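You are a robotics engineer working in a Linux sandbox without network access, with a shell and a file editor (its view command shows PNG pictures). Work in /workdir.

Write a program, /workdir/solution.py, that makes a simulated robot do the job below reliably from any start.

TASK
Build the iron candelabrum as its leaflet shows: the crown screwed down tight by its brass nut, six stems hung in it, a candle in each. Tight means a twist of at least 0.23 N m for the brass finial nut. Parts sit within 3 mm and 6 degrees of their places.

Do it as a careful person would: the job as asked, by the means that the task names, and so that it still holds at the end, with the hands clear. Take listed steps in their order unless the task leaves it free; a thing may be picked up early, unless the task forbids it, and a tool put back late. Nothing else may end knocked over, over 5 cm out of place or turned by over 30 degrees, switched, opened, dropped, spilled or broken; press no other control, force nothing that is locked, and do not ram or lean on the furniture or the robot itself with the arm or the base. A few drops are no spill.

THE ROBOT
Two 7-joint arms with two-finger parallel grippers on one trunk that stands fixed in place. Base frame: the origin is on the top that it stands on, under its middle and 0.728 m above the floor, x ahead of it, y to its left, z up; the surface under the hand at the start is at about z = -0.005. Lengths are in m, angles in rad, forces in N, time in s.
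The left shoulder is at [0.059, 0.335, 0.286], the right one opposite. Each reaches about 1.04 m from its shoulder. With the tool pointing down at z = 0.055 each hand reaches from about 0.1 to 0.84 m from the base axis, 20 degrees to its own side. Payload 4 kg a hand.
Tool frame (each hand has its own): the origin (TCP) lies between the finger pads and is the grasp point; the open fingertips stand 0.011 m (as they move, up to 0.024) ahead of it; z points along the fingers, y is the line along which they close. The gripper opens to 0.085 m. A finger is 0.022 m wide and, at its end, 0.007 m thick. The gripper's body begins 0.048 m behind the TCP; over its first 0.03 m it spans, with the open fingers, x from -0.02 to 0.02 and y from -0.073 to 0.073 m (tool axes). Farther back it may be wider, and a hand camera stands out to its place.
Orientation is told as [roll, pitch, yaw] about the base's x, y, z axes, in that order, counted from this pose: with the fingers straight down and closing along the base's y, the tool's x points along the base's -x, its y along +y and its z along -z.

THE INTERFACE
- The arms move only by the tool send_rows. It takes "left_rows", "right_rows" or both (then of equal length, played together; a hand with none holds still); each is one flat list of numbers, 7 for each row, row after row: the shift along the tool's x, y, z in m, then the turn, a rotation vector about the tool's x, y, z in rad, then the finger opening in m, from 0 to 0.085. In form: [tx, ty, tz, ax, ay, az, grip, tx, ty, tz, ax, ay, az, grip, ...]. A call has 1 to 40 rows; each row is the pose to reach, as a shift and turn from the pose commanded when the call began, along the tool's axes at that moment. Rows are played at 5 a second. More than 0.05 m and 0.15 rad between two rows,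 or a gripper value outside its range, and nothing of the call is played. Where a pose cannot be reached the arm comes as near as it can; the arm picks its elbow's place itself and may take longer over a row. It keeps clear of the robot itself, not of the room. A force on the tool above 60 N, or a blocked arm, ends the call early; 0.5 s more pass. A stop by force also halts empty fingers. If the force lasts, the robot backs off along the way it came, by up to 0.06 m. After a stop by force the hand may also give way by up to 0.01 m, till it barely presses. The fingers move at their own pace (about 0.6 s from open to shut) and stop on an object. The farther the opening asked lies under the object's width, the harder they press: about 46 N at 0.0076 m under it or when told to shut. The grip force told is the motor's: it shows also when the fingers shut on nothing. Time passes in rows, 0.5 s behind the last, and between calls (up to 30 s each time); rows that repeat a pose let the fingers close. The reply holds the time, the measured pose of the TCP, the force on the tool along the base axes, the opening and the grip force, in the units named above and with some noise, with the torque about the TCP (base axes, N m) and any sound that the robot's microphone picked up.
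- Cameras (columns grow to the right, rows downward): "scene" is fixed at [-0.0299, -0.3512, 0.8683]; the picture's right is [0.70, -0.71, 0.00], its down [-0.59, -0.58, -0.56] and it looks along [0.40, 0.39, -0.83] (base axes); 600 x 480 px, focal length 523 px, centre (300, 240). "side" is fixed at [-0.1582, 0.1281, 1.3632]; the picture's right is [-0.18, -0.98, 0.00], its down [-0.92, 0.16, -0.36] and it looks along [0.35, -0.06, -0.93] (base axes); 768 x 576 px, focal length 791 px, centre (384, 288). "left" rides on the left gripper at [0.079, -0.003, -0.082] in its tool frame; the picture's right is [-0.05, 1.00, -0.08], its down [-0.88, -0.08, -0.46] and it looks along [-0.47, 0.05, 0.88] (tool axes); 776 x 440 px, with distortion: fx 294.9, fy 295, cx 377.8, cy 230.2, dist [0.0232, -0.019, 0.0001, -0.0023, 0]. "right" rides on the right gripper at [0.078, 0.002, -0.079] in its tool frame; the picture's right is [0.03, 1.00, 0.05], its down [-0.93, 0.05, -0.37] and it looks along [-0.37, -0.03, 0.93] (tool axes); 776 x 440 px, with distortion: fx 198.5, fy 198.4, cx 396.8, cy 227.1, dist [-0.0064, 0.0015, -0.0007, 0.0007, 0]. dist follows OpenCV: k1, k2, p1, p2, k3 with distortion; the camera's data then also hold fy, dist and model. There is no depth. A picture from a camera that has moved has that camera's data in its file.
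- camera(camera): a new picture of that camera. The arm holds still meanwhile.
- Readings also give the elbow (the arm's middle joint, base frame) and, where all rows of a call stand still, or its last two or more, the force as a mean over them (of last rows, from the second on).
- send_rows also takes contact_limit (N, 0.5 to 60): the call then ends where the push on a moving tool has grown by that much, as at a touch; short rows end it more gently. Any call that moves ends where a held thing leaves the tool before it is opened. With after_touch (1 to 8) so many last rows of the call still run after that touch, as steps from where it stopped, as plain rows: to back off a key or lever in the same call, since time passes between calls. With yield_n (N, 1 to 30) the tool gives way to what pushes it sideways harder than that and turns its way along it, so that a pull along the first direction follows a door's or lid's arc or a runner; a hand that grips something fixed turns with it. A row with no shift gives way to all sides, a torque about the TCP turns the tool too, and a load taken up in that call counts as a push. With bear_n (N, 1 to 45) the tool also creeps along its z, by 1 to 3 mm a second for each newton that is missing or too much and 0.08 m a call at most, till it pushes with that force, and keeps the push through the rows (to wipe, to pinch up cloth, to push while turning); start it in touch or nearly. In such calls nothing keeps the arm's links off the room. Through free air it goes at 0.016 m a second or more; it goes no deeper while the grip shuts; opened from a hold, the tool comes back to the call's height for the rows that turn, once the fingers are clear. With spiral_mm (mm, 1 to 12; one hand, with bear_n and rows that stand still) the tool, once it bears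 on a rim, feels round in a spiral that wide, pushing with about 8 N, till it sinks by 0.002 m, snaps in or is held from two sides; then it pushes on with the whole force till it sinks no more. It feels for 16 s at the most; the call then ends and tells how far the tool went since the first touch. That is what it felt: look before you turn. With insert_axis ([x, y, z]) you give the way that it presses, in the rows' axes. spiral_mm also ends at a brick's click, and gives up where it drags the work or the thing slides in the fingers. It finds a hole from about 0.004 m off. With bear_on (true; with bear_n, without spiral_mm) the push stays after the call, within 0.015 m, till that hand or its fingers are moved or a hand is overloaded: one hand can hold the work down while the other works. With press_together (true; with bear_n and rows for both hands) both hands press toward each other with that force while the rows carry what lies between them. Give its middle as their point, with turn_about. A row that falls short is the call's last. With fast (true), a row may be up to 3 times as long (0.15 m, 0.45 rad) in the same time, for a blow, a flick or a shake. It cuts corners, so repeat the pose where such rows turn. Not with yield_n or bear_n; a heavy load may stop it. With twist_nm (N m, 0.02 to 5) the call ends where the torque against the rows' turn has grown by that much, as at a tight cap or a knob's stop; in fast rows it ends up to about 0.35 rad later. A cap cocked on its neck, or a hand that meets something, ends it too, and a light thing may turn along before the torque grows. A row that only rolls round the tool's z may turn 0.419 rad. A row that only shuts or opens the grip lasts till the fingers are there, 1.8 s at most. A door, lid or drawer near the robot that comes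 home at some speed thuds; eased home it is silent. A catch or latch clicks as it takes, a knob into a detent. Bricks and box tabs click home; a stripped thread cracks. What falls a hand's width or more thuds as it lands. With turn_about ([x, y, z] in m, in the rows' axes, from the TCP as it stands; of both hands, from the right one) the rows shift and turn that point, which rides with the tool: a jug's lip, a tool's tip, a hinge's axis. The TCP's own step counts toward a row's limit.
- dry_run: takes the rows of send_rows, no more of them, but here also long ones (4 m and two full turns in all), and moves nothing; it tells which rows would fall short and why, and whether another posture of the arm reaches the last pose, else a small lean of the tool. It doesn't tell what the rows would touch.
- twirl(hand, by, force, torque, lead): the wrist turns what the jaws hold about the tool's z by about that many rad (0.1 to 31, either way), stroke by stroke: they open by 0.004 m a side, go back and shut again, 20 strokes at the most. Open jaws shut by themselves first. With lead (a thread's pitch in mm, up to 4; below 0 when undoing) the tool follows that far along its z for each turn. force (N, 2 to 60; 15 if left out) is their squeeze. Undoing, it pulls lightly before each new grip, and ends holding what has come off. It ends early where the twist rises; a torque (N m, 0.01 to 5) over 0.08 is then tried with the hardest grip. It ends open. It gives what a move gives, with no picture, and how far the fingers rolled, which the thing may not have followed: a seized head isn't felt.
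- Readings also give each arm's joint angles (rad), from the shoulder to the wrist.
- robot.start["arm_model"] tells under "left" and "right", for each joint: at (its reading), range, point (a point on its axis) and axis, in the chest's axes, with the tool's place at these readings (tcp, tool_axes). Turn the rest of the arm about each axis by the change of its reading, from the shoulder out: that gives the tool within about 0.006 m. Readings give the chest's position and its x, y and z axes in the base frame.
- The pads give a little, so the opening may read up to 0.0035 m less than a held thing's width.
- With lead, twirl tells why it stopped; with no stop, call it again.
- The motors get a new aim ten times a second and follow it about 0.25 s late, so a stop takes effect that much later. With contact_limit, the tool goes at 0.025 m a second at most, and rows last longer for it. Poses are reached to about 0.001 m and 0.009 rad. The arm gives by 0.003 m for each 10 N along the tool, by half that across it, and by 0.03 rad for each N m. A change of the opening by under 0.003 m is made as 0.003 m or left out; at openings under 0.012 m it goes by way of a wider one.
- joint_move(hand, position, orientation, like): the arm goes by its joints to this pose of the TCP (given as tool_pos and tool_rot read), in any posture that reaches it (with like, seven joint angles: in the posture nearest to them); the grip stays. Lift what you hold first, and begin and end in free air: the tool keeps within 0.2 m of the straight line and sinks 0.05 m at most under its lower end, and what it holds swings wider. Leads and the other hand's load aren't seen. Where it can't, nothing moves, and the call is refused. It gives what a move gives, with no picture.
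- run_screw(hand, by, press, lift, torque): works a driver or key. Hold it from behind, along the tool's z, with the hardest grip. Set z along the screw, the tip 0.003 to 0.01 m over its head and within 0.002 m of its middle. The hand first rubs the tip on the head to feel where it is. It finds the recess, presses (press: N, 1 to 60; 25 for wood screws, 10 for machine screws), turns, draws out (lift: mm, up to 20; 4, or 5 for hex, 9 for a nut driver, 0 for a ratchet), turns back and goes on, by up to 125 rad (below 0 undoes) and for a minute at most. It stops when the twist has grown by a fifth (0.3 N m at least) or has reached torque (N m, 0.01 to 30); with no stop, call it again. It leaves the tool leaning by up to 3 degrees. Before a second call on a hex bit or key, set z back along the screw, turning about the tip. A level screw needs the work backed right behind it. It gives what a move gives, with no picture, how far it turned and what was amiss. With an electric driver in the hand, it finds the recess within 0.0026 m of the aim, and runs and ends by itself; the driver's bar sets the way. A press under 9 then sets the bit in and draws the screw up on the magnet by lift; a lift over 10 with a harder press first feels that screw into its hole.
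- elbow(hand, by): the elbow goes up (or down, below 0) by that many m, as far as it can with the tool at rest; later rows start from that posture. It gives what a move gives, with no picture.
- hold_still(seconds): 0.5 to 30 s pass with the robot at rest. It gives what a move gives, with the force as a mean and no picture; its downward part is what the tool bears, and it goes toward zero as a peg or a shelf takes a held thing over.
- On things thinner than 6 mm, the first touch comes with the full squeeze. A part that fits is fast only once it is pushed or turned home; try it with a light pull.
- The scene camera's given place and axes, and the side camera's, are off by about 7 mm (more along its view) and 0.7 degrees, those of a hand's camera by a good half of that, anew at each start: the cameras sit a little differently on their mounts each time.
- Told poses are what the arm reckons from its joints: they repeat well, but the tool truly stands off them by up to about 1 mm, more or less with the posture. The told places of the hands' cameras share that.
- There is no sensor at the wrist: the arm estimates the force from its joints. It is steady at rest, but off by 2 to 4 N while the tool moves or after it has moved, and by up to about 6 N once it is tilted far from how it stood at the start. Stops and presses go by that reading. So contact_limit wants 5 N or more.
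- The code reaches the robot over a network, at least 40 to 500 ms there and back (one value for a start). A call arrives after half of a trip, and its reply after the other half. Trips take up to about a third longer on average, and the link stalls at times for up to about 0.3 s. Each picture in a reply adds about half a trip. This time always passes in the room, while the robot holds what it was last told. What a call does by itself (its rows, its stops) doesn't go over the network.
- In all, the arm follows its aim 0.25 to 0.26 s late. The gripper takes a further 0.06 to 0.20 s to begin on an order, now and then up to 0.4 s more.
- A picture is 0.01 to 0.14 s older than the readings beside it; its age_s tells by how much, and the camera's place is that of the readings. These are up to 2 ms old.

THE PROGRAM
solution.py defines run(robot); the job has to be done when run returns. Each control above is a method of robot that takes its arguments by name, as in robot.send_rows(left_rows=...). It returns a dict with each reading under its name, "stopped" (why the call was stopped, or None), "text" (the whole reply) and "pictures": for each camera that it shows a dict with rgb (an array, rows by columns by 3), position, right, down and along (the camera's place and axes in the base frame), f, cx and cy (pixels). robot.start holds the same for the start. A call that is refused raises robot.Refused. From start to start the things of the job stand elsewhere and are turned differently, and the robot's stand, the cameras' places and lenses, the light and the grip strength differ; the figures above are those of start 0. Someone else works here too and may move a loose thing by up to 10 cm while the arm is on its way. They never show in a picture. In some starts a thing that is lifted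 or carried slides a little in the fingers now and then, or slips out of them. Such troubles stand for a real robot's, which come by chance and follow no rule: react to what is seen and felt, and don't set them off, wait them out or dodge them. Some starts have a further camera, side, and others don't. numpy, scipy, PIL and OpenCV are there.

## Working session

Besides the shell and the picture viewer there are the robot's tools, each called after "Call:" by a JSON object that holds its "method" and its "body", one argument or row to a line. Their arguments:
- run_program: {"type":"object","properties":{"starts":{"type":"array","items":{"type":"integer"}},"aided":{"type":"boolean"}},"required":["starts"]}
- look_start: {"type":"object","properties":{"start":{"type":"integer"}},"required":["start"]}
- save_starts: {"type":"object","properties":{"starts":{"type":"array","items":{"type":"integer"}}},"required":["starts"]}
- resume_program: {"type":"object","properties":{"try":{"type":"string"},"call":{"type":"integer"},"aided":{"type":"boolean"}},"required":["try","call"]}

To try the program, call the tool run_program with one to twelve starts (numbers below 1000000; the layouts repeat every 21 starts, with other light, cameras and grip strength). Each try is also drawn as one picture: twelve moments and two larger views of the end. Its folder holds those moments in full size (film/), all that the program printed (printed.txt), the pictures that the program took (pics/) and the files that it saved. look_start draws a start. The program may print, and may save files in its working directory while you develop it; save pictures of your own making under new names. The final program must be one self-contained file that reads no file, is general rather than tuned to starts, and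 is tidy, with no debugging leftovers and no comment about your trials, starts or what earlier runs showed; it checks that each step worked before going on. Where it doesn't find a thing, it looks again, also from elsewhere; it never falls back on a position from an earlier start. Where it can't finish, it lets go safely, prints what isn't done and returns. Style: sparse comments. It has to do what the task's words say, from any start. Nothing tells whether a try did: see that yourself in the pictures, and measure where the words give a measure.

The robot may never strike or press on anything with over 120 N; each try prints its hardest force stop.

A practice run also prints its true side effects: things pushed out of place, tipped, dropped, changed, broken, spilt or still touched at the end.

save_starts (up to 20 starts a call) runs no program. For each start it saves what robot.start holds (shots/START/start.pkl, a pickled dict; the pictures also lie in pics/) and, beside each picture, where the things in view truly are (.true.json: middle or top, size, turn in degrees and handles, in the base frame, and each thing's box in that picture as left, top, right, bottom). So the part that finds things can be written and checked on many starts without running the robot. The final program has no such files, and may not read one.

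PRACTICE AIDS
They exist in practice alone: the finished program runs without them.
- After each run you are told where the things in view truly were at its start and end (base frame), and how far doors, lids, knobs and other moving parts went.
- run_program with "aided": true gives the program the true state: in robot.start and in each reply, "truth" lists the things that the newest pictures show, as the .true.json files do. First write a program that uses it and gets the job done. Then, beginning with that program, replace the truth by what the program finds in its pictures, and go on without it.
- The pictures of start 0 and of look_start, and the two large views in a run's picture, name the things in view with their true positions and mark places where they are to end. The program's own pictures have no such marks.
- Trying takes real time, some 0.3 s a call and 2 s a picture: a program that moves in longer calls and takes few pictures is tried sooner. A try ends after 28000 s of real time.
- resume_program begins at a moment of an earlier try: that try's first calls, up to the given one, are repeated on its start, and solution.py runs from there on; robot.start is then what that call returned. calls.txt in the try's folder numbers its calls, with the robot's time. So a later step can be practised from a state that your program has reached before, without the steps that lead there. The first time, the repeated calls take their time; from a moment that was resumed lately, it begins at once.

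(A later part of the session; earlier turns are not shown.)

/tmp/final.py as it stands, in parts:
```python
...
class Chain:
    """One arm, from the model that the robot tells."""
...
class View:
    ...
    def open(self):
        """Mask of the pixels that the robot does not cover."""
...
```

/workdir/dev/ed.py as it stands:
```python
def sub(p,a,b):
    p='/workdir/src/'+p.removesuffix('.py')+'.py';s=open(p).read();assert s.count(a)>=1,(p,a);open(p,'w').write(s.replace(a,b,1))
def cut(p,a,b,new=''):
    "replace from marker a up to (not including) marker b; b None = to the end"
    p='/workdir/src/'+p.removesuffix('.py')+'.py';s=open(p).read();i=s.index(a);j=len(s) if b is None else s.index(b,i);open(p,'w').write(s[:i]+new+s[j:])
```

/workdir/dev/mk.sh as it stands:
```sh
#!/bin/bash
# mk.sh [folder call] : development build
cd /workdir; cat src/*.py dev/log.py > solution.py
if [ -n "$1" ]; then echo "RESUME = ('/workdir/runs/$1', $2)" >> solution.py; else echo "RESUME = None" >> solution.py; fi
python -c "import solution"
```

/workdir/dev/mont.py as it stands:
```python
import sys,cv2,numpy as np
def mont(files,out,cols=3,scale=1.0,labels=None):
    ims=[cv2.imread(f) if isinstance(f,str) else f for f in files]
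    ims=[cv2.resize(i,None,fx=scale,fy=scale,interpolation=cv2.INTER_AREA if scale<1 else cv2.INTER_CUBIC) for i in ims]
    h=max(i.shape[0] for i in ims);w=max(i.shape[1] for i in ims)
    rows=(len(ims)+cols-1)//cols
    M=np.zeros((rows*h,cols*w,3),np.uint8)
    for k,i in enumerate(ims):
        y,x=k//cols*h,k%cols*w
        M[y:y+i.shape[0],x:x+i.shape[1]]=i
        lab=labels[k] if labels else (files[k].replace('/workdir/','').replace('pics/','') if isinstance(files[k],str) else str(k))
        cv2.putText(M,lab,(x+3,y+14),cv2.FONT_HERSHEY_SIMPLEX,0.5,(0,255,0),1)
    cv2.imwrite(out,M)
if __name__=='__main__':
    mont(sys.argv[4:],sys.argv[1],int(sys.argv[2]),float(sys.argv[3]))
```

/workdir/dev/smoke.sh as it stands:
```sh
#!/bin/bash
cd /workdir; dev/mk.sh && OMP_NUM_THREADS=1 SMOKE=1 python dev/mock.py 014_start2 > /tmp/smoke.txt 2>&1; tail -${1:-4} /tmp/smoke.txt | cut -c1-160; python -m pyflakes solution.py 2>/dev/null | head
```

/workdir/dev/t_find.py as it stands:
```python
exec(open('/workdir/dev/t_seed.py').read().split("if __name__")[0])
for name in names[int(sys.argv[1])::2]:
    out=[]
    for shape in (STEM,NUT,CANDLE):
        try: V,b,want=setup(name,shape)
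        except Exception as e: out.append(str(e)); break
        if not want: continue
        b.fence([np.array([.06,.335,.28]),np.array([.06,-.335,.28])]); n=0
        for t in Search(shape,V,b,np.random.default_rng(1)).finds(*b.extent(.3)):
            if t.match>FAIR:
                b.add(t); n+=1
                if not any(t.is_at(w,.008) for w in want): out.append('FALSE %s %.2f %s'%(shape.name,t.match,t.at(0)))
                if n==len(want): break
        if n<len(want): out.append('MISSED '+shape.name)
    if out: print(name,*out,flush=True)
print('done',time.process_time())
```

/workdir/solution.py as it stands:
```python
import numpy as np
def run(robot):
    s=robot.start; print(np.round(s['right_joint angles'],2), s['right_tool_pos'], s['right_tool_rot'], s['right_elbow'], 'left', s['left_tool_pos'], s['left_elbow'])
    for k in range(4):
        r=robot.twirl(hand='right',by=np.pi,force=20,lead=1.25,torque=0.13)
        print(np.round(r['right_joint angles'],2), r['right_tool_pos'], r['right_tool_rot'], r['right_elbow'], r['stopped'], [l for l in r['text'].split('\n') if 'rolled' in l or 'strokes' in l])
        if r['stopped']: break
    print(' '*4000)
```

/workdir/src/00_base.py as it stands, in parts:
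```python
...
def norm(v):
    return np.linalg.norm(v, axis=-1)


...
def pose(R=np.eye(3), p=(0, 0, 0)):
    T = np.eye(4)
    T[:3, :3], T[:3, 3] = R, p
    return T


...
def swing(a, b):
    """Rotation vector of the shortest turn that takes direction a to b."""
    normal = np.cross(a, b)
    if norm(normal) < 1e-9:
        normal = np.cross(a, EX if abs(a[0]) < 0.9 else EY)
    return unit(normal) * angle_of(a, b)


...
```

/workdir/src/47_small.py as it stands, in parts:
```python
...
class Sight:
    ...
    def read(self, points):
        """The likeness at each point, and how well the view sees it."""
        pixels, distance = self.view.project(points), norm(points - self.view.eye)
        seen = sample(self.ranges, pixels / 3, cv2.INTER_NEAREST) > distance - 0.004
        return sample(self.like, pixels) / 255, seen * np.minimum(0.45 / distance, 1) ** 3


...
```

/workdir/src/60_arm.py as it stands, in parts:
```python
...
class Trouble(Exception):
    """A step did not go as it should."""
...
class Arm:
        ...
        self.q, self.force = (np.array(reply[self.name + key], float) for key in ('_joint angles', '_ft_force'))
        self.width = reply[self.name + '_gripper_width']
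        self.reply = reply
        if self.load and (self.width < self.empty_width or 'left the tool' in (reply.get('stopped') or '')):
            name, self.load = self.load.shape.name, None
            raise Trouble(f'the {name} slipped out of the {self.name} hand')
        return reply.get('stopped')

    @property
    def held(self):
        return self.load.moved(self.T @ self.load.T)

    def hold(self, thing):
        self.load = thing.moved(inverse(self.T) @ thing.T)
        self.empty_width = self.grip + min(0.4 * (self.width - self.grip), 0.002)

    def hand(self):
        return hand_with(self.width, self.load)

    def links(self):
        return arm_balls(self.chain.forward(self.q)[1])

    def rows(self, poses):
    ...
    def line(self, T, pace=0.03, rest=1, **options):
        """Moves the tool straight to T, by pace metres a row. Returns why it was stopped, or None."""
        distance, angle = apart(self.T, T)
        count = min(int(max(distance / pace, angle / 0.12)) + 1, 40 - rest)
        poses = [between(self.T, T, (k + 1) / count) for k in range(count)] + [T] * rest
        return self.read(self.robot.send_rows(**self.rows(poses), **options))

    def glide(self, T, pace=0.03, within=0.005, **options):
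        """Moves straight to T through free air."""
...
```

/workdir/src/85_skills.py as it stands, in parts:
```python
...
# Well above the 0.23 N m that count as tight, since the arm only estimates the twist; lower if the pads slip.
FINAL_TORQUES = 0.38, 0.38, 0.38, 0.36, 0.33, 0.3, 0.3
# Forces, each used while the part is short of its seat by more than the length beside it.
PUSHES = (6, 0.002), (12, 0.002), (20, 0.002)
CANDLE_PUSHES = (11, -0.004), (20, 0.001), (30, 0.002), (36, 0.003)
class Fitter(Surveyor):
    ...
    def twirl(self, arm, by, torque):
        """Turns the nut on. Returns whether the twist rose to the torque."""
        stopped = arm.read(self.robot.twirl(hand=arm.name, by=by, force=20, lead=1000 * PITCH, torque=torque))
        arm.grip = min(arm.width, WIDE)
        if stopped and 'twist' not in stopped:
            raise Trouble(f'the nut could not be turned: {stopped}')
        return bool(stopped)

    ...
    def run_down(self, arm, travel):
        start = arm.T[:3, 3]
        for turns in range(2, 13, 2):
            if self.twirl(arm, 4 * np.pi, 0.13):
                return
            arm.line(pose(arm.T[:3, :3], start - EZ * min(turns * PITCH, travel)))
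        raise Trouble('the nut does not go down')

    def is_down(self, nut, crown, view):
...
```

```bash
cd /workdir && cat > dev/t_twirl.py <<'EOF'
import re,glob,numpy as np
rows=[]
for f in sorted(glob.glob('/workdir/runs/*/printed.txt')):
    L=open(f,errors='ignore').read().split('\n'); last={}
    worst=None
    for l in L:
        m=re.match(r'\s+#(\d+) (\S+) (\w) t(\d+) \[([-\d. ]+)\]',l)
        if not m: continue
        p=np.array(m[5].split(),float); h=m[3]
        if m[2]=='twirl' and h in last:
            r=re.search(r'rolled: ([-\d.]+) !strokes: (\d+)',l)
            if r:
                d=np.linalg.norm((p-last[h])[:2]); 
                if worst is None: worst=[f.split('/')[-2],h,last[h],0,[]]
                worst[3]=max(worst[3],d); worst[4].append('%.1f/%s'%(float(r[1]),r[2]))
        last[h]=p
    if worst: rows.append(worst)
for n,h,p,d,s in sorted(rows,key=lambda r:-r[3])[:28]:
    sh=np.array([59,335 if h=='l' else -335]); v=p[:2]-sh
    print(n,h,p[:2].round(),'dist %.0f az %.0f'%(np.linalg.norm(v),np.degrees(np.arctan2(v[1],v[0]))*(1 if h=='r' else -1)),'drift %.1f'%d,' '.join(s[:4]))
print(len(rows))
az=[(round(np.degrees(np.arctan2(*(p[:2]-np.array([59,335 if h=='l' else -335]))[::-1]))*(1 if h=='r' else -1)),round(np.linalg.norm(p[:2]-np.array([59,335 if h=='l' else -335]))),round(d,1)) for n,h,p,d,s in rows]
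print(sorted(az))
EOF
python dev/t_twirl.py | sed 's/np.float64//g'
```

```text
015_start2 l [ 302. -212.] dist 599 az 66 drift 18.4 0.0/0 14.0/6 14.0/6 8.0/5
034_start206 r [303. 108.] dist 506 az 61 drift 9.1 12.6/6 3.7/8 12.6/5 12.6/6
029_start46 l [392. 165.] dist 374 az 27 drift 4.0 12.6/6 12.6/6 11.2/7 0.0/2
022_start8 r [343.  56.] dist 483 az 54 drift 2.6 12.6/5 12.6/5 7.9/5 0.0/2
031_start1004 l [383.  74.] dist 415 az 39 drift 2.2 12.6/5 12.6/5 12.6/5 7.0/4
017_start8 r [338.  61.] dist 484 az 55 drift 2.1 14.0/6 14.0/6 5.5/4 14.0/6
021_start18 r [ 412. -173.] dist 389 az 25 drift 2.0 12.6/5 12.6/5 11.5/6 0.0/2
022_start20 r [251.  68.] dist 447 az 65 drift 1.9 12.6/5 12.6/6 11.0/6 0.1/2
029_start72 l [410.  76.] dist 436 az 36 drift 1.9 12.6/5 12.6/5 12.6/5 3.7/4
029_start24 r [305.  40.] dist 449 az 57 drift 1.9 12.6/5 12.6/5 7.0/5 0.0/2
022_start18 r [ 412. -173.] dist 389 az 25 drift 1.8 12.6/5 12.6/5 11.5/6 0.0/2
028_start30 l [404.  77.] dist 431 az 37 drift 1.8 12.6/5 12.6/5 12.6/5 3.3/3
021_start16 l [319. 216.] dist 286 az 25 drift 1.8 12.6/5 12.6/6 6.6/5 0.0/2
019_start8 r [339.  61.] dist 485 az 55 drift 1.8 12.0/5 12.0/5 9.2/6
017_start6 l [410. 219.] dist 370 az 18 drift 1.7 14.0/5 13.4/5 12.6/5 0.2/2
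017_start5 r [283. 101.] dist 490 az 63 drift 1.7 14.0/5 13.4/5 7.8/5
017_start2 l [ 289. -149.] dist 536 az 65 drift 1.7 14.0/6 14.0/6 9.0/5 0.2/2
028_start31 r [279.  87.] dist 476 az 62 drift 1.6 12.6/5 12.6/5 10.2/6 0.0/2
029_start33 l [ 293. -114.] dist 507 az 63 drift 1.6 12.6/5 12.6/5 12.6/5 3.7/4
022_start10 r [280.  86.] dist 475 az 62 drift 1.5 12.6/5 12.6/5 9.9/6 0.0/2
021_start13 l [352. 126.] dist 360 az 36 drift 1.5 12.6/5 12.6/5 11.9/6 0.0/2
021_start15 r [243. 186.] dist 552 az 71 drift 1.5 12.6/5 12.6/5 12.6/5 5.1/4
028_start13 l [352. 125.] dist 360 az 36 drift 1.4 12.6/5 12.6/5 12.6/5 0.0/2
034_start143 l [470.  37.] dist 508 az 36 drift 1.4 12.6/5 12.6/6 12.6/6 6.8/5
021_start12 l [ 292. -113.] dist 505 az 63 drift 1.3 12.6/5 12.6/5 12.6/5 3.7/4
029_start64 l [ 194. -205.] dist 557 az 76 drift 1.3 12.6/5 12.6/5 12.6/5 7.1/5
034_start101 l [384.  74.] dist 417 az 39 drift 1.3 12.6/5 12.6/5 12.6/5 6.6/4
022_start14 l [388.  98.] dist 405 az 36 drift 1.3 12.6/5 12.6/5 10.1/5 0.0/2
50
[(18, 290, (0.6)), (18, 370, (1.0)), (18, 370, (1.7)), (22, 373, (0.6)), (22, 373, (1.0)), (25, 286, (1.8)), (25, 389, (1.8)), (25, 389, (2.0)), (27, 374, (4.0)), (30, 358, (1.1)), (36, 357, (1.1)), (36, 360, (1.4)), (36, 360, (1.5)), (36, 405, (1.3)), (36, 436, (1.9)), (36, 506, (0.4)), (36, 508, (1.4)), (37, 431, (1.8)), (39, 415, (2.2)), (39, 417, (1.3)), (43, 451, (0.5)), (51, 447, (1.0)), (53, 455, (1.2)), (54, 482, (0.9)), (54, 483, (2.6)), (55, 483, (1.1)), (55, 484, (2.1)), (55, 485, (1.8)), (56, 494, (1.0)), (57, 449, (1.0)), (57, 449, (1.9)), (61, 506, (9.1)), (62, 475, (0.9)), (62, 475, (1.5)), (62, 476, (1.6)), (63, 448, (1.0)), (63, 490, (1.0)), (63, 490, (1.7)), (63, 505, (1.3)), (63, 507, (1.6)), (64, 447, (0.6)), (64, 584, (1.1)), (65, 387, (0.6)), (65, 387,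 (0.8)), (65, 447, (1.9)), (65, 536, (1.7)), (66, 599, (18.4)), (71, 552, (1.5)), (74, 522, (0.8)), (76, 557, (1.3))]
```

```bash
cd /workdir && cat src/00_base.py | sed -n 1,108p; python - <<'EOF'
import pickle,glob
s=pickle.load(open(sorted(glob.glob('/workdir/shots/*/start.pkl'))[0],'rb'))
exec(open('/workdir/dev/load.py').read())
for h in('left','right'):
    c=Chain(s['arm_model'][h],pose(np.array(s['chest axes']).T,s['chest position'])); print(c.low,c.high,c.signs,c.home[:3,:3].round(2).tolist())
EOF
grep -a "STEP at call 1[5-9]" runs/034_start206/printed.txt
```

```text
"""Builds the iron candelabrum: crown, brass nut, six stems, six candles."""
import copy
import functools
import itertools
import operator
from dataclasses import dataclass

import cv2
import numpy as np
from scipy import fft, ndimage, optimize, spatial
from scipy.sparse import csgraph
from scipy.spatial.transform import Rotation

EX, EY, EZ = np.eye(3)
TOOL_DOWN = np.diag([-1.0, 1.0, -1.0])
WIDE = 0.085


# ---------------------------------------------------------------- geometry

def norm(v):
    return np.linalg.norm(v, axis=-1)


def unit(v):
    v = np.asarray(v, float)
    return v / np.maximum(norm(v), 1e-12)[..., None]


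def rot(vector):
    return cv2.Rodrigues(np.asarray(vector, float))[0]


def rotvec(R):
    return Rotation.from_matrix(R).as_rotvec()


def pose(R=np.eye(3), p=(0, 0, 0)):
    T = np.eye(4)
    T[:3, :3], T[:3, 3] = R, p
    return T


def inverse(T):
    return np.linalg.inv(T)


def carry(T, points):
    return np.asarray(points) @ T[:3, :3].T + T[:3, 3]


def shifted(T, by):
    return pose(T[:3, :3], T[:3, 3] + by)


def turned(T, vector, about):
    R = rot(vector)
    return pose(R @ T[:3, :3], about + R @ (T[:3, 3] - about))


def between(A, B, share):
    turn = rotvec(A[:3, :3].T @ B[:3, :3])
    return pose(A[:3, :3] @ rot(turn * share), A[:3, 3] + share * (B[:3, 3] - A[:3, 3]))


def apart(A, B):
    return norm(A[:3, 3] - B[:3, 3]), norm(rotvec(A[:3, :3].T @ B[:3, :3]))


def heading(angle):
    return np.stack([np.cos(angle), np.sin(angle), np.zeros_like(angle)], -1)


def angle_of(a, b):
    return float(np.arccos(np.clip(unit(a) @ unit(b), -1, 1)))


def swing(a, b):
    """Rotation vector of the shortest turn that takes direction a to b."""
    normal = np.cross(a, b)
    if norm(normal) < 1e-9:
        normal = np.cross(a, EX if abs(a[0]) < 0.9 else EY)
    return unit(normal) * angle_of(a, b)


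def along_axis(axis, p):
    return pose(rot(swing(EZ, unit(axis))), p)


def voxels(points, size):
    cells = np.floor(points / size).astype(np.int64) + 2 ** 15
    return points[np.unique(cells @ (2 ** 32, 2 ** 16, 1), return_index=True)[1]]


def tool_down(p, yaw):
    return pose(rot(EZ * yaw) @ TOOL_DOWN, p)


def from_readings(position, angles):
    return pose(Rotation.from_euler('xyz', angles).as_matrix() @ TOOL_DOWN, position)


def as_angles(T):
    R = T[:3, :3] @ TOOL_DOWN
    return [float(np.arctan2(R[2, 1], R[2, 2])), float(-np.arcsin(np.clip(R[2, 0], -1, 1))),
            float(np.arctan2(R[1, 0], R[0, 0]))]


[-3.0543 -2.1991 -3.0543  0.0349 -3.0543 -2.042  -3.0543] [3.0543 2.1991 3.0543 2.5307 3.0543 2.042  3.0543] [-1.  1.  1.  1.  1.  1.  1.] [[-1.0, 0.0, -0.0], [-0.0, -1.0, -0.0], [-0.0, -0.0, 1.0]]
[-3.0543 -2.1991 -3.0543  0.0349 -3.0543 -2.042  -3.0543] [3.0543 2.1991 3.0543 2.5307 3.0543 2.042  3.0543] [ 1.  1. -1.  1. -1.  1. -1.] [[-1.0, 0.0, 0.0], [-0.0, -1.0, 0.0], [0.0, 0.0, 1.0]]
STEP at call 152 t390 cpu130 [1, 0, 0, 0]
STEP at call 179 t446 cpu135 [1, 1, 0, 0]
```

```bash
cd /workdir && python - <<'EOF'
exec(open('dev/ed.py').read())
sub('85_skills','''        start = arm.T[:3, 3]
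        for turns in range(2, 13, 2):
            if self.twirl(arm, 4 * np.pi, 0.13):
                return
            arm.line(pose(arm.T[:3, :3], start - EZ * min(turns * PITCH, travel)))
        raise Trouble('the nut does not go down')
''','''        """Turns the nut till it bears, by strokes in the middle of the wrist's range: near its ends the elbow swings wide."""
        start, turns = arm.T[:3, 3], 0
        while turns < 12:
            by = max(STROKE / 2 - arm.roll, 0.2)
            if self.twirl(arm, by, 0.13):
                return
            turns += by / (2 * np.pi)
            back = rot(swing(arm.T[:3, 2], -EZ)) @ arm.T[:3, :3] @ rot(-EZ * min(STROKE / 2 + arm.roll, 3))
            arm.glide(pose(back, start - EZ * min(turns * PITCH, travel)))
        raise Trouble('the nut does not go down')
''')
sub('85_skills','''FINAL_TORQUES = 0.38, 0.38, 0.38, 0.36, 0.33, 0.3, 0.3
''','''FINAL_TORQUES = 0.38, 0.38, 0.38, 0.36, 0.33, 0.3, 0.3
STROKE = 2.9
''')
sub('60_arm','''    @property
    def held(self):
''','''    @property
    def roll(self):
        return self.chain.signs[6] * self.q[6]

    @property
    def held(self):
''')
EOF
dev/smoke.sh; dev/mk.sh 034_start206 179
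```

```text
   see candle [222.2 -135.2 133.3] t0.0 moved [0.1 0.2 -1.0] m0.11 n3  
 FOUND missing [] hints []
STEP at call 467 t0 cpu47 [1, 1, 6, 6]
UNDONE [] t1511 cpu47
```

Call:
{"method": "resume_program", "body": {
  "try": "034_start206",
  "call": 179,
  "aided": true
}}

```text
start 206: the program ran to its end; ended at 1365 s after 382 calls; force stops 0; side effects: none; picture: runs/037_start206/film.png
truly, at the start (base frame, m): candelabrum foot middle [0.384, 0.074, 0.065], turned -174.0 degrees; iron crown ring middle [0.411, 0.268, 0.01], turned -99.0 degrees; iron candle stem middle [0.399, -0.118, 0.063], turned -94.0 degrees; thin dinner candle middle [0.281, -0.072, 0.045], turned -94.0 degrees; iron candle stem middle [0.382, -0.216, 0.014], turned -35.0 degrees; thin dinner candle middle [0.278, -0.117, 0.045], turned -94.0 degrees; iron candle stem middle [0.391, -0.246, 0.063], turned -94.0 degrees; thin dinner candle middle [0.275, -0.162, 0.045], turned -94.0 degrees; iron candle stem middle [0.463, -0.122, 0.063], turned -94.0 degrees; thin dinner candle middle [0.272, -0.206, 0.045], turned -94.0 degrees; iron candle stem middle [0.459, -0.186, 0.063], turned -94.0 degrees; thin dinner candle middle [0.269, -0.251, 0.045], turned -94.0 degrees; iron candle stem middle [0.455, -0.251, 0.063], turned -94.0 degrees; thin dinner candle middle [0.266, -0.295, 0.045], turned -94.0 degrees; brass finial nut middle [0.199, 0.271, 0.012], turned -104.0 degrees; small red wine bottle middle [0.234, -0.511, 0.026], turned 86.0 degrees
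truly, at the end (base frame, m): candelabrum foot middle [0.303, 0.108, 0.065], turned -174.0 degrees; iron crown ring middle [0.302, 0.108, 0.122], turned -160.0 degrees; iron candle stem middle [0.205, 0.073, 0.103], turned -85.0 degrees; thin dinner candle middle [0.285, 0.006, 0.177], turned -85.0 degrees; iron candle stem middle [0.32, 0.209, 0.103], turned -52.0 degrees; thin dinner candle middle [0.381, 0.042, 0.177], turned -70.0 degrees; iron candle stem middle [0.285, 0.006, 0.103], turned -85.0 degrees; thin dinner candle middle [0.205, 0.073, 0.177], turned -85.0 degrees; iron candle stem middle [0.399, 0.143, 0.103], turned -55.0 degrees; thin dinner candle middle [0.4, 0.143, 0.177], turned -25.0 degrees; iron candle stem middle [0.224, 0.174, 0.103], turned -100.0 degrees; thin dinner candle middle [0.321, 0.209, 0.177], turned -84.0 degrees; iron candle stem middle [0.381, 0.042, 0.103], turned -40.0 degrees; thin dinner candle middle [0.224, 0.174, 0.177], turned -100.0 degrees; brass finial nut middle [0.303, 0.108, 0.141], turned -122.0 degrees; candelabrum leaflet middle [0.611, 0.144, 0.12], turned -93.0 degrees
```

```bash
cd /workdir && grep -a -A1 twirl runs/037_start206/printed.txt | cut -c1-170 | head -50; tail -c 300 runs/037_start206/printed.txt | tr -d '\0'
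```

```text
    #190 twirl r t466 [303.1 107.8 155.7] F [2. 0. 1.] w42.5 !fingers rolled: 0.75 !strokes: 1
    #191 send_ r t472 [303.2 108.0 156.1] F [ 0. -1.  1.] w42.5
    #192 twirl r t480 [302.8 107.9 155.6] F [-1. -1.  0.] w42.5 !fingers rolled: 2.478 !strokes: 2
    #193 send_ r t485 [304.1 107.9 154.8] F [-1.  1. -0.] w42.5
    #194 twirl r t494 [302.7 107.8 154.2] F [-1. -3. -0.] w42.5 !fingers rolled: 2.531 !strokes: 2
    #195 send_ r t499 [303.8 107.6 155.0] F [-1. -0.  0.] w42.5
    #196 twirl r t508 [302.2 107.7 154.6] F [-1. -1.  1.] w42.5 !fingers rolled: 2.531 !strokes: 2
    #197 send_ r t513 [304.1 107.9 154.0] F [ 1. -2.  0.] w42.5
    #198 twirl r t522 [302.3 107.9 154.6] F [ 0. -1. -1.] w42.5 !fingers rolled: 2.531 !strokes: 2
    #199 send_ r t527 [303.3 108.1 153.7] F [-0. -1.  1.] w42.1
    #200 twirl r t535 [302.7 107.9 153.5] F [-1. -2.  1.] w42.1 !fingers rolled: 2.513 !strokes: 2
    #201 send_ r t540 [303.1 107.4 152.7] F [-2. -1. -1.] w42.1
    #202 twirl r t549 [302.5 107.9 153.1] F [-0. -2. -1.] w42.1 !fingers rolled: 2.531 !strokes: 2
    #203 send_ r t554 [303.8 107.4 152.0] F [-1. -2.  2.] w42.1
    #204 twirl r t563 [302.2 108.1 151.6] F [-0. -0. -2.] w42.1 !fingers rolled: 2.531 !strokes: 2
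    #205 send_ r t568 [303.4 108.3 152.4] F [ 0. -1. -0.] w42.5
    #206 twirl r t577 [302.9 107.9 151.9] F [-0.  1.  0.] w42.5 !fingers rolled: 2.513 !strokes: 2
    #207 send_ r t582 [303.5 108.2 151.9] F [-1.  0.  1.] w42.5
    #208 twirl r t591 [302.9 107.9 151.9] F [-1.  0. -0.] w42.5 !fingers rolled: 2.513 !strokes: 2
    #209 send_ r t596 [303.4 107.8 151.3] F [-1.  0. -0.] w42.5
    #210 twirl r t604 [302.4 107.8 150.9] F [0. 0. 0.] w42.1 !fingers rolled: 2.513 !strokes: 2
    #211 send_ r t610 [303.6 107.9 150.0] F [-0. -0.  0.] w42.1
    #212 twirl r t618 [302.4 107.8 150.6] F [-0.  1.  0.] w42.1 !fingers rolled: 2.513 !strokes: 2
    #213 send_ r t623 [303.2 107.9 150.4] F [-0. -0. -1.] w42.1
    #214 twirl r t632 [302.7 108.0 150.0] F [-2. -1.  0.] w42.1 !fingers rolled: 2.513 !strokes: 2
    #215 send_ r t637 [303.0 107.7 149.4] F [ 1. -1.  1.] w42.1
    #216 twirl r t646 [302.8 108.2 149.1] F [ 1. -0.  0.] w42.5 !fingers rolled: 2.513 !strokes: 2
    #217 send_ r t651 [303.2 107.9 149.1] F [ 1. -2. -2.] w42.5
    #218 twirl r t660 [302.6 107.9 148.8] F [ 0. -0.  0.] w42.5 !fingers rolled: 2.531 !strokes: 2
    #219 send_ r t665 [303.3 107.8 149.2] F [ 0. -0.  0.] w42.5
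    #220 twirl r t673 [302.3 108.2 148.6] F [-0.  0.  1.] w42.5 !fingers rolled: 2.513 !strokes: 2
    #221 send_ r t679 [303.0 107.8 148.2] F [ 0. -0. -0.] w42.1
    #222 twirl r t687 [302.6 107.7 147.8] F [-0. -1. -0.] w42.1 !fingers rolled: 2.513 !strokes: 2
    #223 send_ r t692 [303.7 107.7 147.6] F [-1. -0. -0.] w42.1
    #224 twirl r t700 [302.3 108.8 147.4] F [-0. -0.  0.] w42.1 !fingers rolled: 2.513 !strokes: 2
    #225 send_ r t706 [303.1 107.2 147.1] F [1. 0. 1.] w42.1
    #226 twirl r t719 [303.2 108.2 147.6] F [-0. -2. -1.] w42.1 !fingers rolled: 1.065 !strokes: 3 !stopped: the twist at the wrist rose to the torque asked for
    #227 send_ r t720 [303.2 108.2 147.6] F [-0. -2. -0.] w42.1
--
    #229 twirl r t732 [303.3 108.2 147.6] F [ 0. -1. -2.] w42.1 !fingers rolled: 0.017 !strokes: 2 !stopped: the twist at the wrist rose to the torque asked for
   see crown [302.3 108.3 109.1] t0.0 moved [-0.1 -0.1 -0.2] m0.67 n1 yaw-40.0  TRUE [-0.3 -0.3 0.5] t0
--
    #233 twirl r t745 [303.2 108.3 147.5] F [ 1.  1. -2.] w42.1 !fingers rolled: 0.0 !strokes: 2 !stopped: the twist at the wrist rose to the torque asked for
   see crown [302.3 108.3 109.1] t0.0 moved [0.0 0.0 -0.0] m0.66 n1 yaw-40.0  TRUE [-0.3 -0.3 0.5] t0
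                                                                                                                                                                                                                                                                                                           
```

```bash
cd /workdir && cat src/*.py > solution.py && python -m pyflakes solution.py; awk 'length>140{print FILENAME": "FNR}' src/*.py; python - <<'EOF'
import re,ast,collections
s=open('solution.py').read(); t=ast.parse(s)
names=set()
for n in ast.walk(t):
    if isinstance(n,(ast.FunctionDef,ast.ClassDef)): names.add(n.name)
for n in t.body:
    if isinstance(n,ast.Assign):
        for x in ast.walk(n.targets[0]):
            if isinstance(x,ast.Name): names.add(x.id)
    if isinstance(n,(ast.Import,ast.ImportFrom)):
        for a in n.names: names.add(a.asname or a.name)
print([n for n in names if len(re.findall(r'\b'+n+r'\b',s))<2])
print([l.strip() for l in s.split('\n') if 'print(' in l or 'open(' in l])
EOF
(OMP_NUM_THREADS=1 python dev/t_find.py 0 > /tmp/f0.txt 2>&1 &  OMP_NUM_THREADS=1 python dev/t_find.py 1 > /tmp/f1.txt 2>&1; wait); cut -c1-150 /tmp/f0.txt /tmp/f1.txt | tail -50
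```

```text
[]
['def open(self):', 'print(trouble)', 'print(trouble)', 'print(trouble)', 'print(trouble)', "print('Not done: ' + '; '.join(builder.undone()) if builder.undone() else 'The candelabrum is built.')"]
017_start5 FALSE stem 0.41 [ 0.4387 -0.0753  0.0583]
031_start1004 MISSED stem
done 179.926365682
021_start16 FALSE nut 0.60 [0.1684 0.3809 0.0136]
done 139.307965581
python3.13: No module named pyflakes
```

```bash
cd /workdir && cat src/82_stock.py
```

```text
# ---------------------------------------------------------------- keeping track of the things

class Surveyor(Explorer):
    surveyed = False

    def missing(self):
        held = [arm.load.shape for arm in self.arms if arm.load]
        return [shape for shape, count in COUNTS.items() if len(self.bench.all(shape)) + held.count(shape) < count]

    def confirm(self, thing, views, lift=0.0007, least=FAINT):
        """Whether the views show a known thing; if so its pose is corrected."""
        bench, shape = self.bench, thing.shape
        flat = shape in OUTLINES or (shape is NUT and thing.axis[2] > 0.98)
        shift = 0.0012 if shape in HOLES and bench.socket(thing) else 0.003
        free = slack(shift, lift, 0 if flat else 0.025, 0.03 if shape in OUTLINES else 0.07)
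        others = bench.things + [arm.held for arm in self.arms if arm.load]
        found = fit(thing, views, free, others)
        if shape is CROWN:
            # Its rings fit however it is turned.
            least, others = max(least, FAIR), neighbours(thing, others)
            yaws = np.arange(-5, 6) * 0.1 if found.match < SURE else ()
            fits = [fit(thing.moved(thing.T @ pose(rot(EZ * yaw))), views, free, others) for yaw in yaws]
            found = max([found] + fits, key=lambda found: found.match)
        if found.match > least:
            bench.correct(thing, found if shape is not FOOT else found.moved(pose(thing.T[:3, :3], found.at(0))))
            thing.match = found.match
        return found.match > least

    def candidates(self, shape, views):
        bench = self.bench
        area = bench.extent(0.3) if self.surveyed else AREA
        yield from in_places(bench.empty_places(shape), views, bench.things)
        if shape is CANDLE:
            yield from leaning([hole for hole in bench.empty_places(shape) if bench.socket(hole).shape is STRIP], views, bench.things)
        if shape is FOOT and self.surveyed and CROWN in self.missing():
            crown = find_big(CROWN, views, *area, bench.table + COLLAR_TOP * bench.size, [bench.size])
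            yield crown and Thing(FOOT, pose(p=crown.at(-COLLAR_TOP)), bench.size, crown.match)
        if shape in OUTLINES:
            yield find_big(shape, views, *area, bench.table, [bench.size] if bench.things else np.arange(0.88, 1.13, 0.03))
        elif bench.things:
            racks = bench.all(RACK) if shape is STEM else ()
            shaded = (thing for rack in racks for thing in ShadeSearch(shape, views, bench, self.rng).under(rack))
            yield from surest_first(itertools.chain(Search(shape, views, bench, self.rng).finds(*bench.extent(0.3)), shaded), bench)

    def proof_for(self, thing):
        """The match that a find needs: more in an unlikely pose, or away from the kit among other things."""
        astray = np.clip(self.bench.beyond(thing.points()).min() - 0.08, 0, 0.1) if self.surveyed else 0
        cup_down = thing.shape is STEM and thing.axis[2] < 0
        return SURE if thing.shape in (FOOT, CROWN) or cup_down else FAIR + astray

    def find(self, shapes, views):
        """Adds the missing things that the views show. Returns places that deserve a closer look."""
        hints = []
        for shape in shapes:
            doubtful = []
            for thing in self.candidates(shape, views) if shape in self.missing() else ():
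                if thing and thing.match > self.proof_for(thing):
                    self.bench.add(thing)
                    self.bench.size = thing.size
                elif thing:
                    doubtful.append(thing)
                if shape not in self.missing():
                    break
            else:
                hints += [thing.at(0.03) for thing in sorted(doubtful, key=lambda thing: -thing.match)[:1] if thing.match > FAINT]
        return hints

    def take_stock(self, views):
        """Gives up the things that the views show to be gone. Returns whether there were any."""
        bench, count = self.bench, len(self.bench.things)
        for thing in [thing for shape in COUNTS for thing in bench.all(shape)]:
            near = [view for view in views if norm(thing.at(0.05) - view.eye) < 0.42 and in_sight(thing, view, bench.things) > 0.5]
            if thing in bench.things and len(near) > 1 and not self.confirm(thing, best_views(thing, near, bench.things), 0.0015):
                bench.lose(thing)
        return len(bench.things) < count

    def look_under(self, rack):
        across = np.arctan2(rack.T[1, 1], rack.T[0, 1])
        return [view for side, (turn, slant) in itertools.product((0, np.pi), ((-0.5, 1.1), (0, 0.9), (0.5, 1.1)))
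                for view in self.look(rack.at(0.025), across + side + turn, slant, 0.22)]

    def other_looks(self):
        for rack in self.bench.all(RACK):
            yield self.look_under(rack)
        for shape in (FOOT, RACK, STRIP):
            for thing in self.bench.all(shape):
                yield self.look_round(thing.at(0.02), 0.9, 0.3)
        yield self.tour(self.NEAR_STOPS + self.FAR_STOPS)

    def find_missing(self, views):
        looks, tried = self.other_looks(), []
        while True:
            hints = [hint for hint in self.find(COUNTS, views) if all(norm(hint - old) > 0.05 for old in tried)]
            if not self.missing():
                return
            if hints and len(tried) < 3:
                tried.append(hints[0])
                more = self.look_round(hints[0], 0.5, 0.26, 4)
            elif (more := next(looks, None)) is None:
                return
            views = more if self.take_stock(more) and self.surveyed else views + more

    def review(self, place):
        """Looks round a place where something was not as expected."""
        for arm in self.empty_arms():
            if arm.grip < WIDE:
                arm.fingers(WIDE)
        views = self.look_round(np.r_[place[:2], self.bench.table + 0.04], 0.55, 0.33)
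        self.take_stock(views)
        self.find_missing(views)

    def look_round_rack(self):
        views = []
        for rack, k in itertools.product(self.bench.all(RACK), range(6)):
            side = rack.T[:3, :3] @ heading(k * np.pi / 3)
            views += self.look(rack.at(0.03) + 0.08 * side, np.arctan2(side[1], side[0]), 0.3, 0.32)
        return views

    def measure(self, views):
        """Takes the table's height and the kit's size from the big things."""
        bench, free = self.bench, slack(0.002, 0.002, 0, 0.01, 0.01)
        fits = [fit(thing, best_views(thing, views, bench.things, 7), free, bench.things) for thing in bench.things]
        bench.table, bench.size = np.mean([(thing.T[2, 3], thing.size) for thing in fits], axis=0)
        bench.things = [Thing(thing.shape, shifted(thing.T, EZ * (bench.table - thing.T[2, 3])), bench.size) for thing in fits]
        for arm in self.arms:
            arm.mount.iron = tone_of(bench.all(FOOT), [view for view in views if view.mount is arm.mount])

    def survey(self):
        """Calibrates the cameras, charts the bench and finds the kit on it."""
        bench = self.bench
        for arm in self.arms:
            arm.grip = WIDE
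            arm.line(shifted(arm.T, EZ * (TALLEST + 0.05 - arm.T[2, 3])))
        views = self.tour(self.NEAR_STOPS)
        calibrate(views)
        bench.wall = wall_plane(surfaces([Depth(a, b) for a, b in stereo_pairs(views, 1)]))
        views += self.tour(self.FAR_STOPS)
        calibrate(views)
        bench.chart([Depth(a, b) for a, b in stereo_pairs(views)])
        bench.table = table_height(bench.surface)
        self.rest = {arm: self.choose_rest(arm) for arm in self.arms}
        hints = self.find(OUTLINES, views)
        if not bench.the(FOOT):
            hints += [0.33 * EX + y * EY for y in (-0.15, 0.15)]
        for hint in hints:
            views += self.look_round(hint, 0.4, 0.36, 3)
        self.find(OUTLINES, views)
        if not bench.the(FOOT):
            raise Trouble('the foot was not found')
        bases = [arm.chain.shoulder for arm in self.arms]
        bench.fence(bases)
        close = self.look_round_rack()
        views += close
        calibrate(views)
        self.measure(views)
        bench.chart([Depth(a, b) for a, b in stereo_pairs(views) if b in close])
        self.find_missing(views)
        bench.fence(bases)
        bench.sift()
        self.surveyed = True
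```

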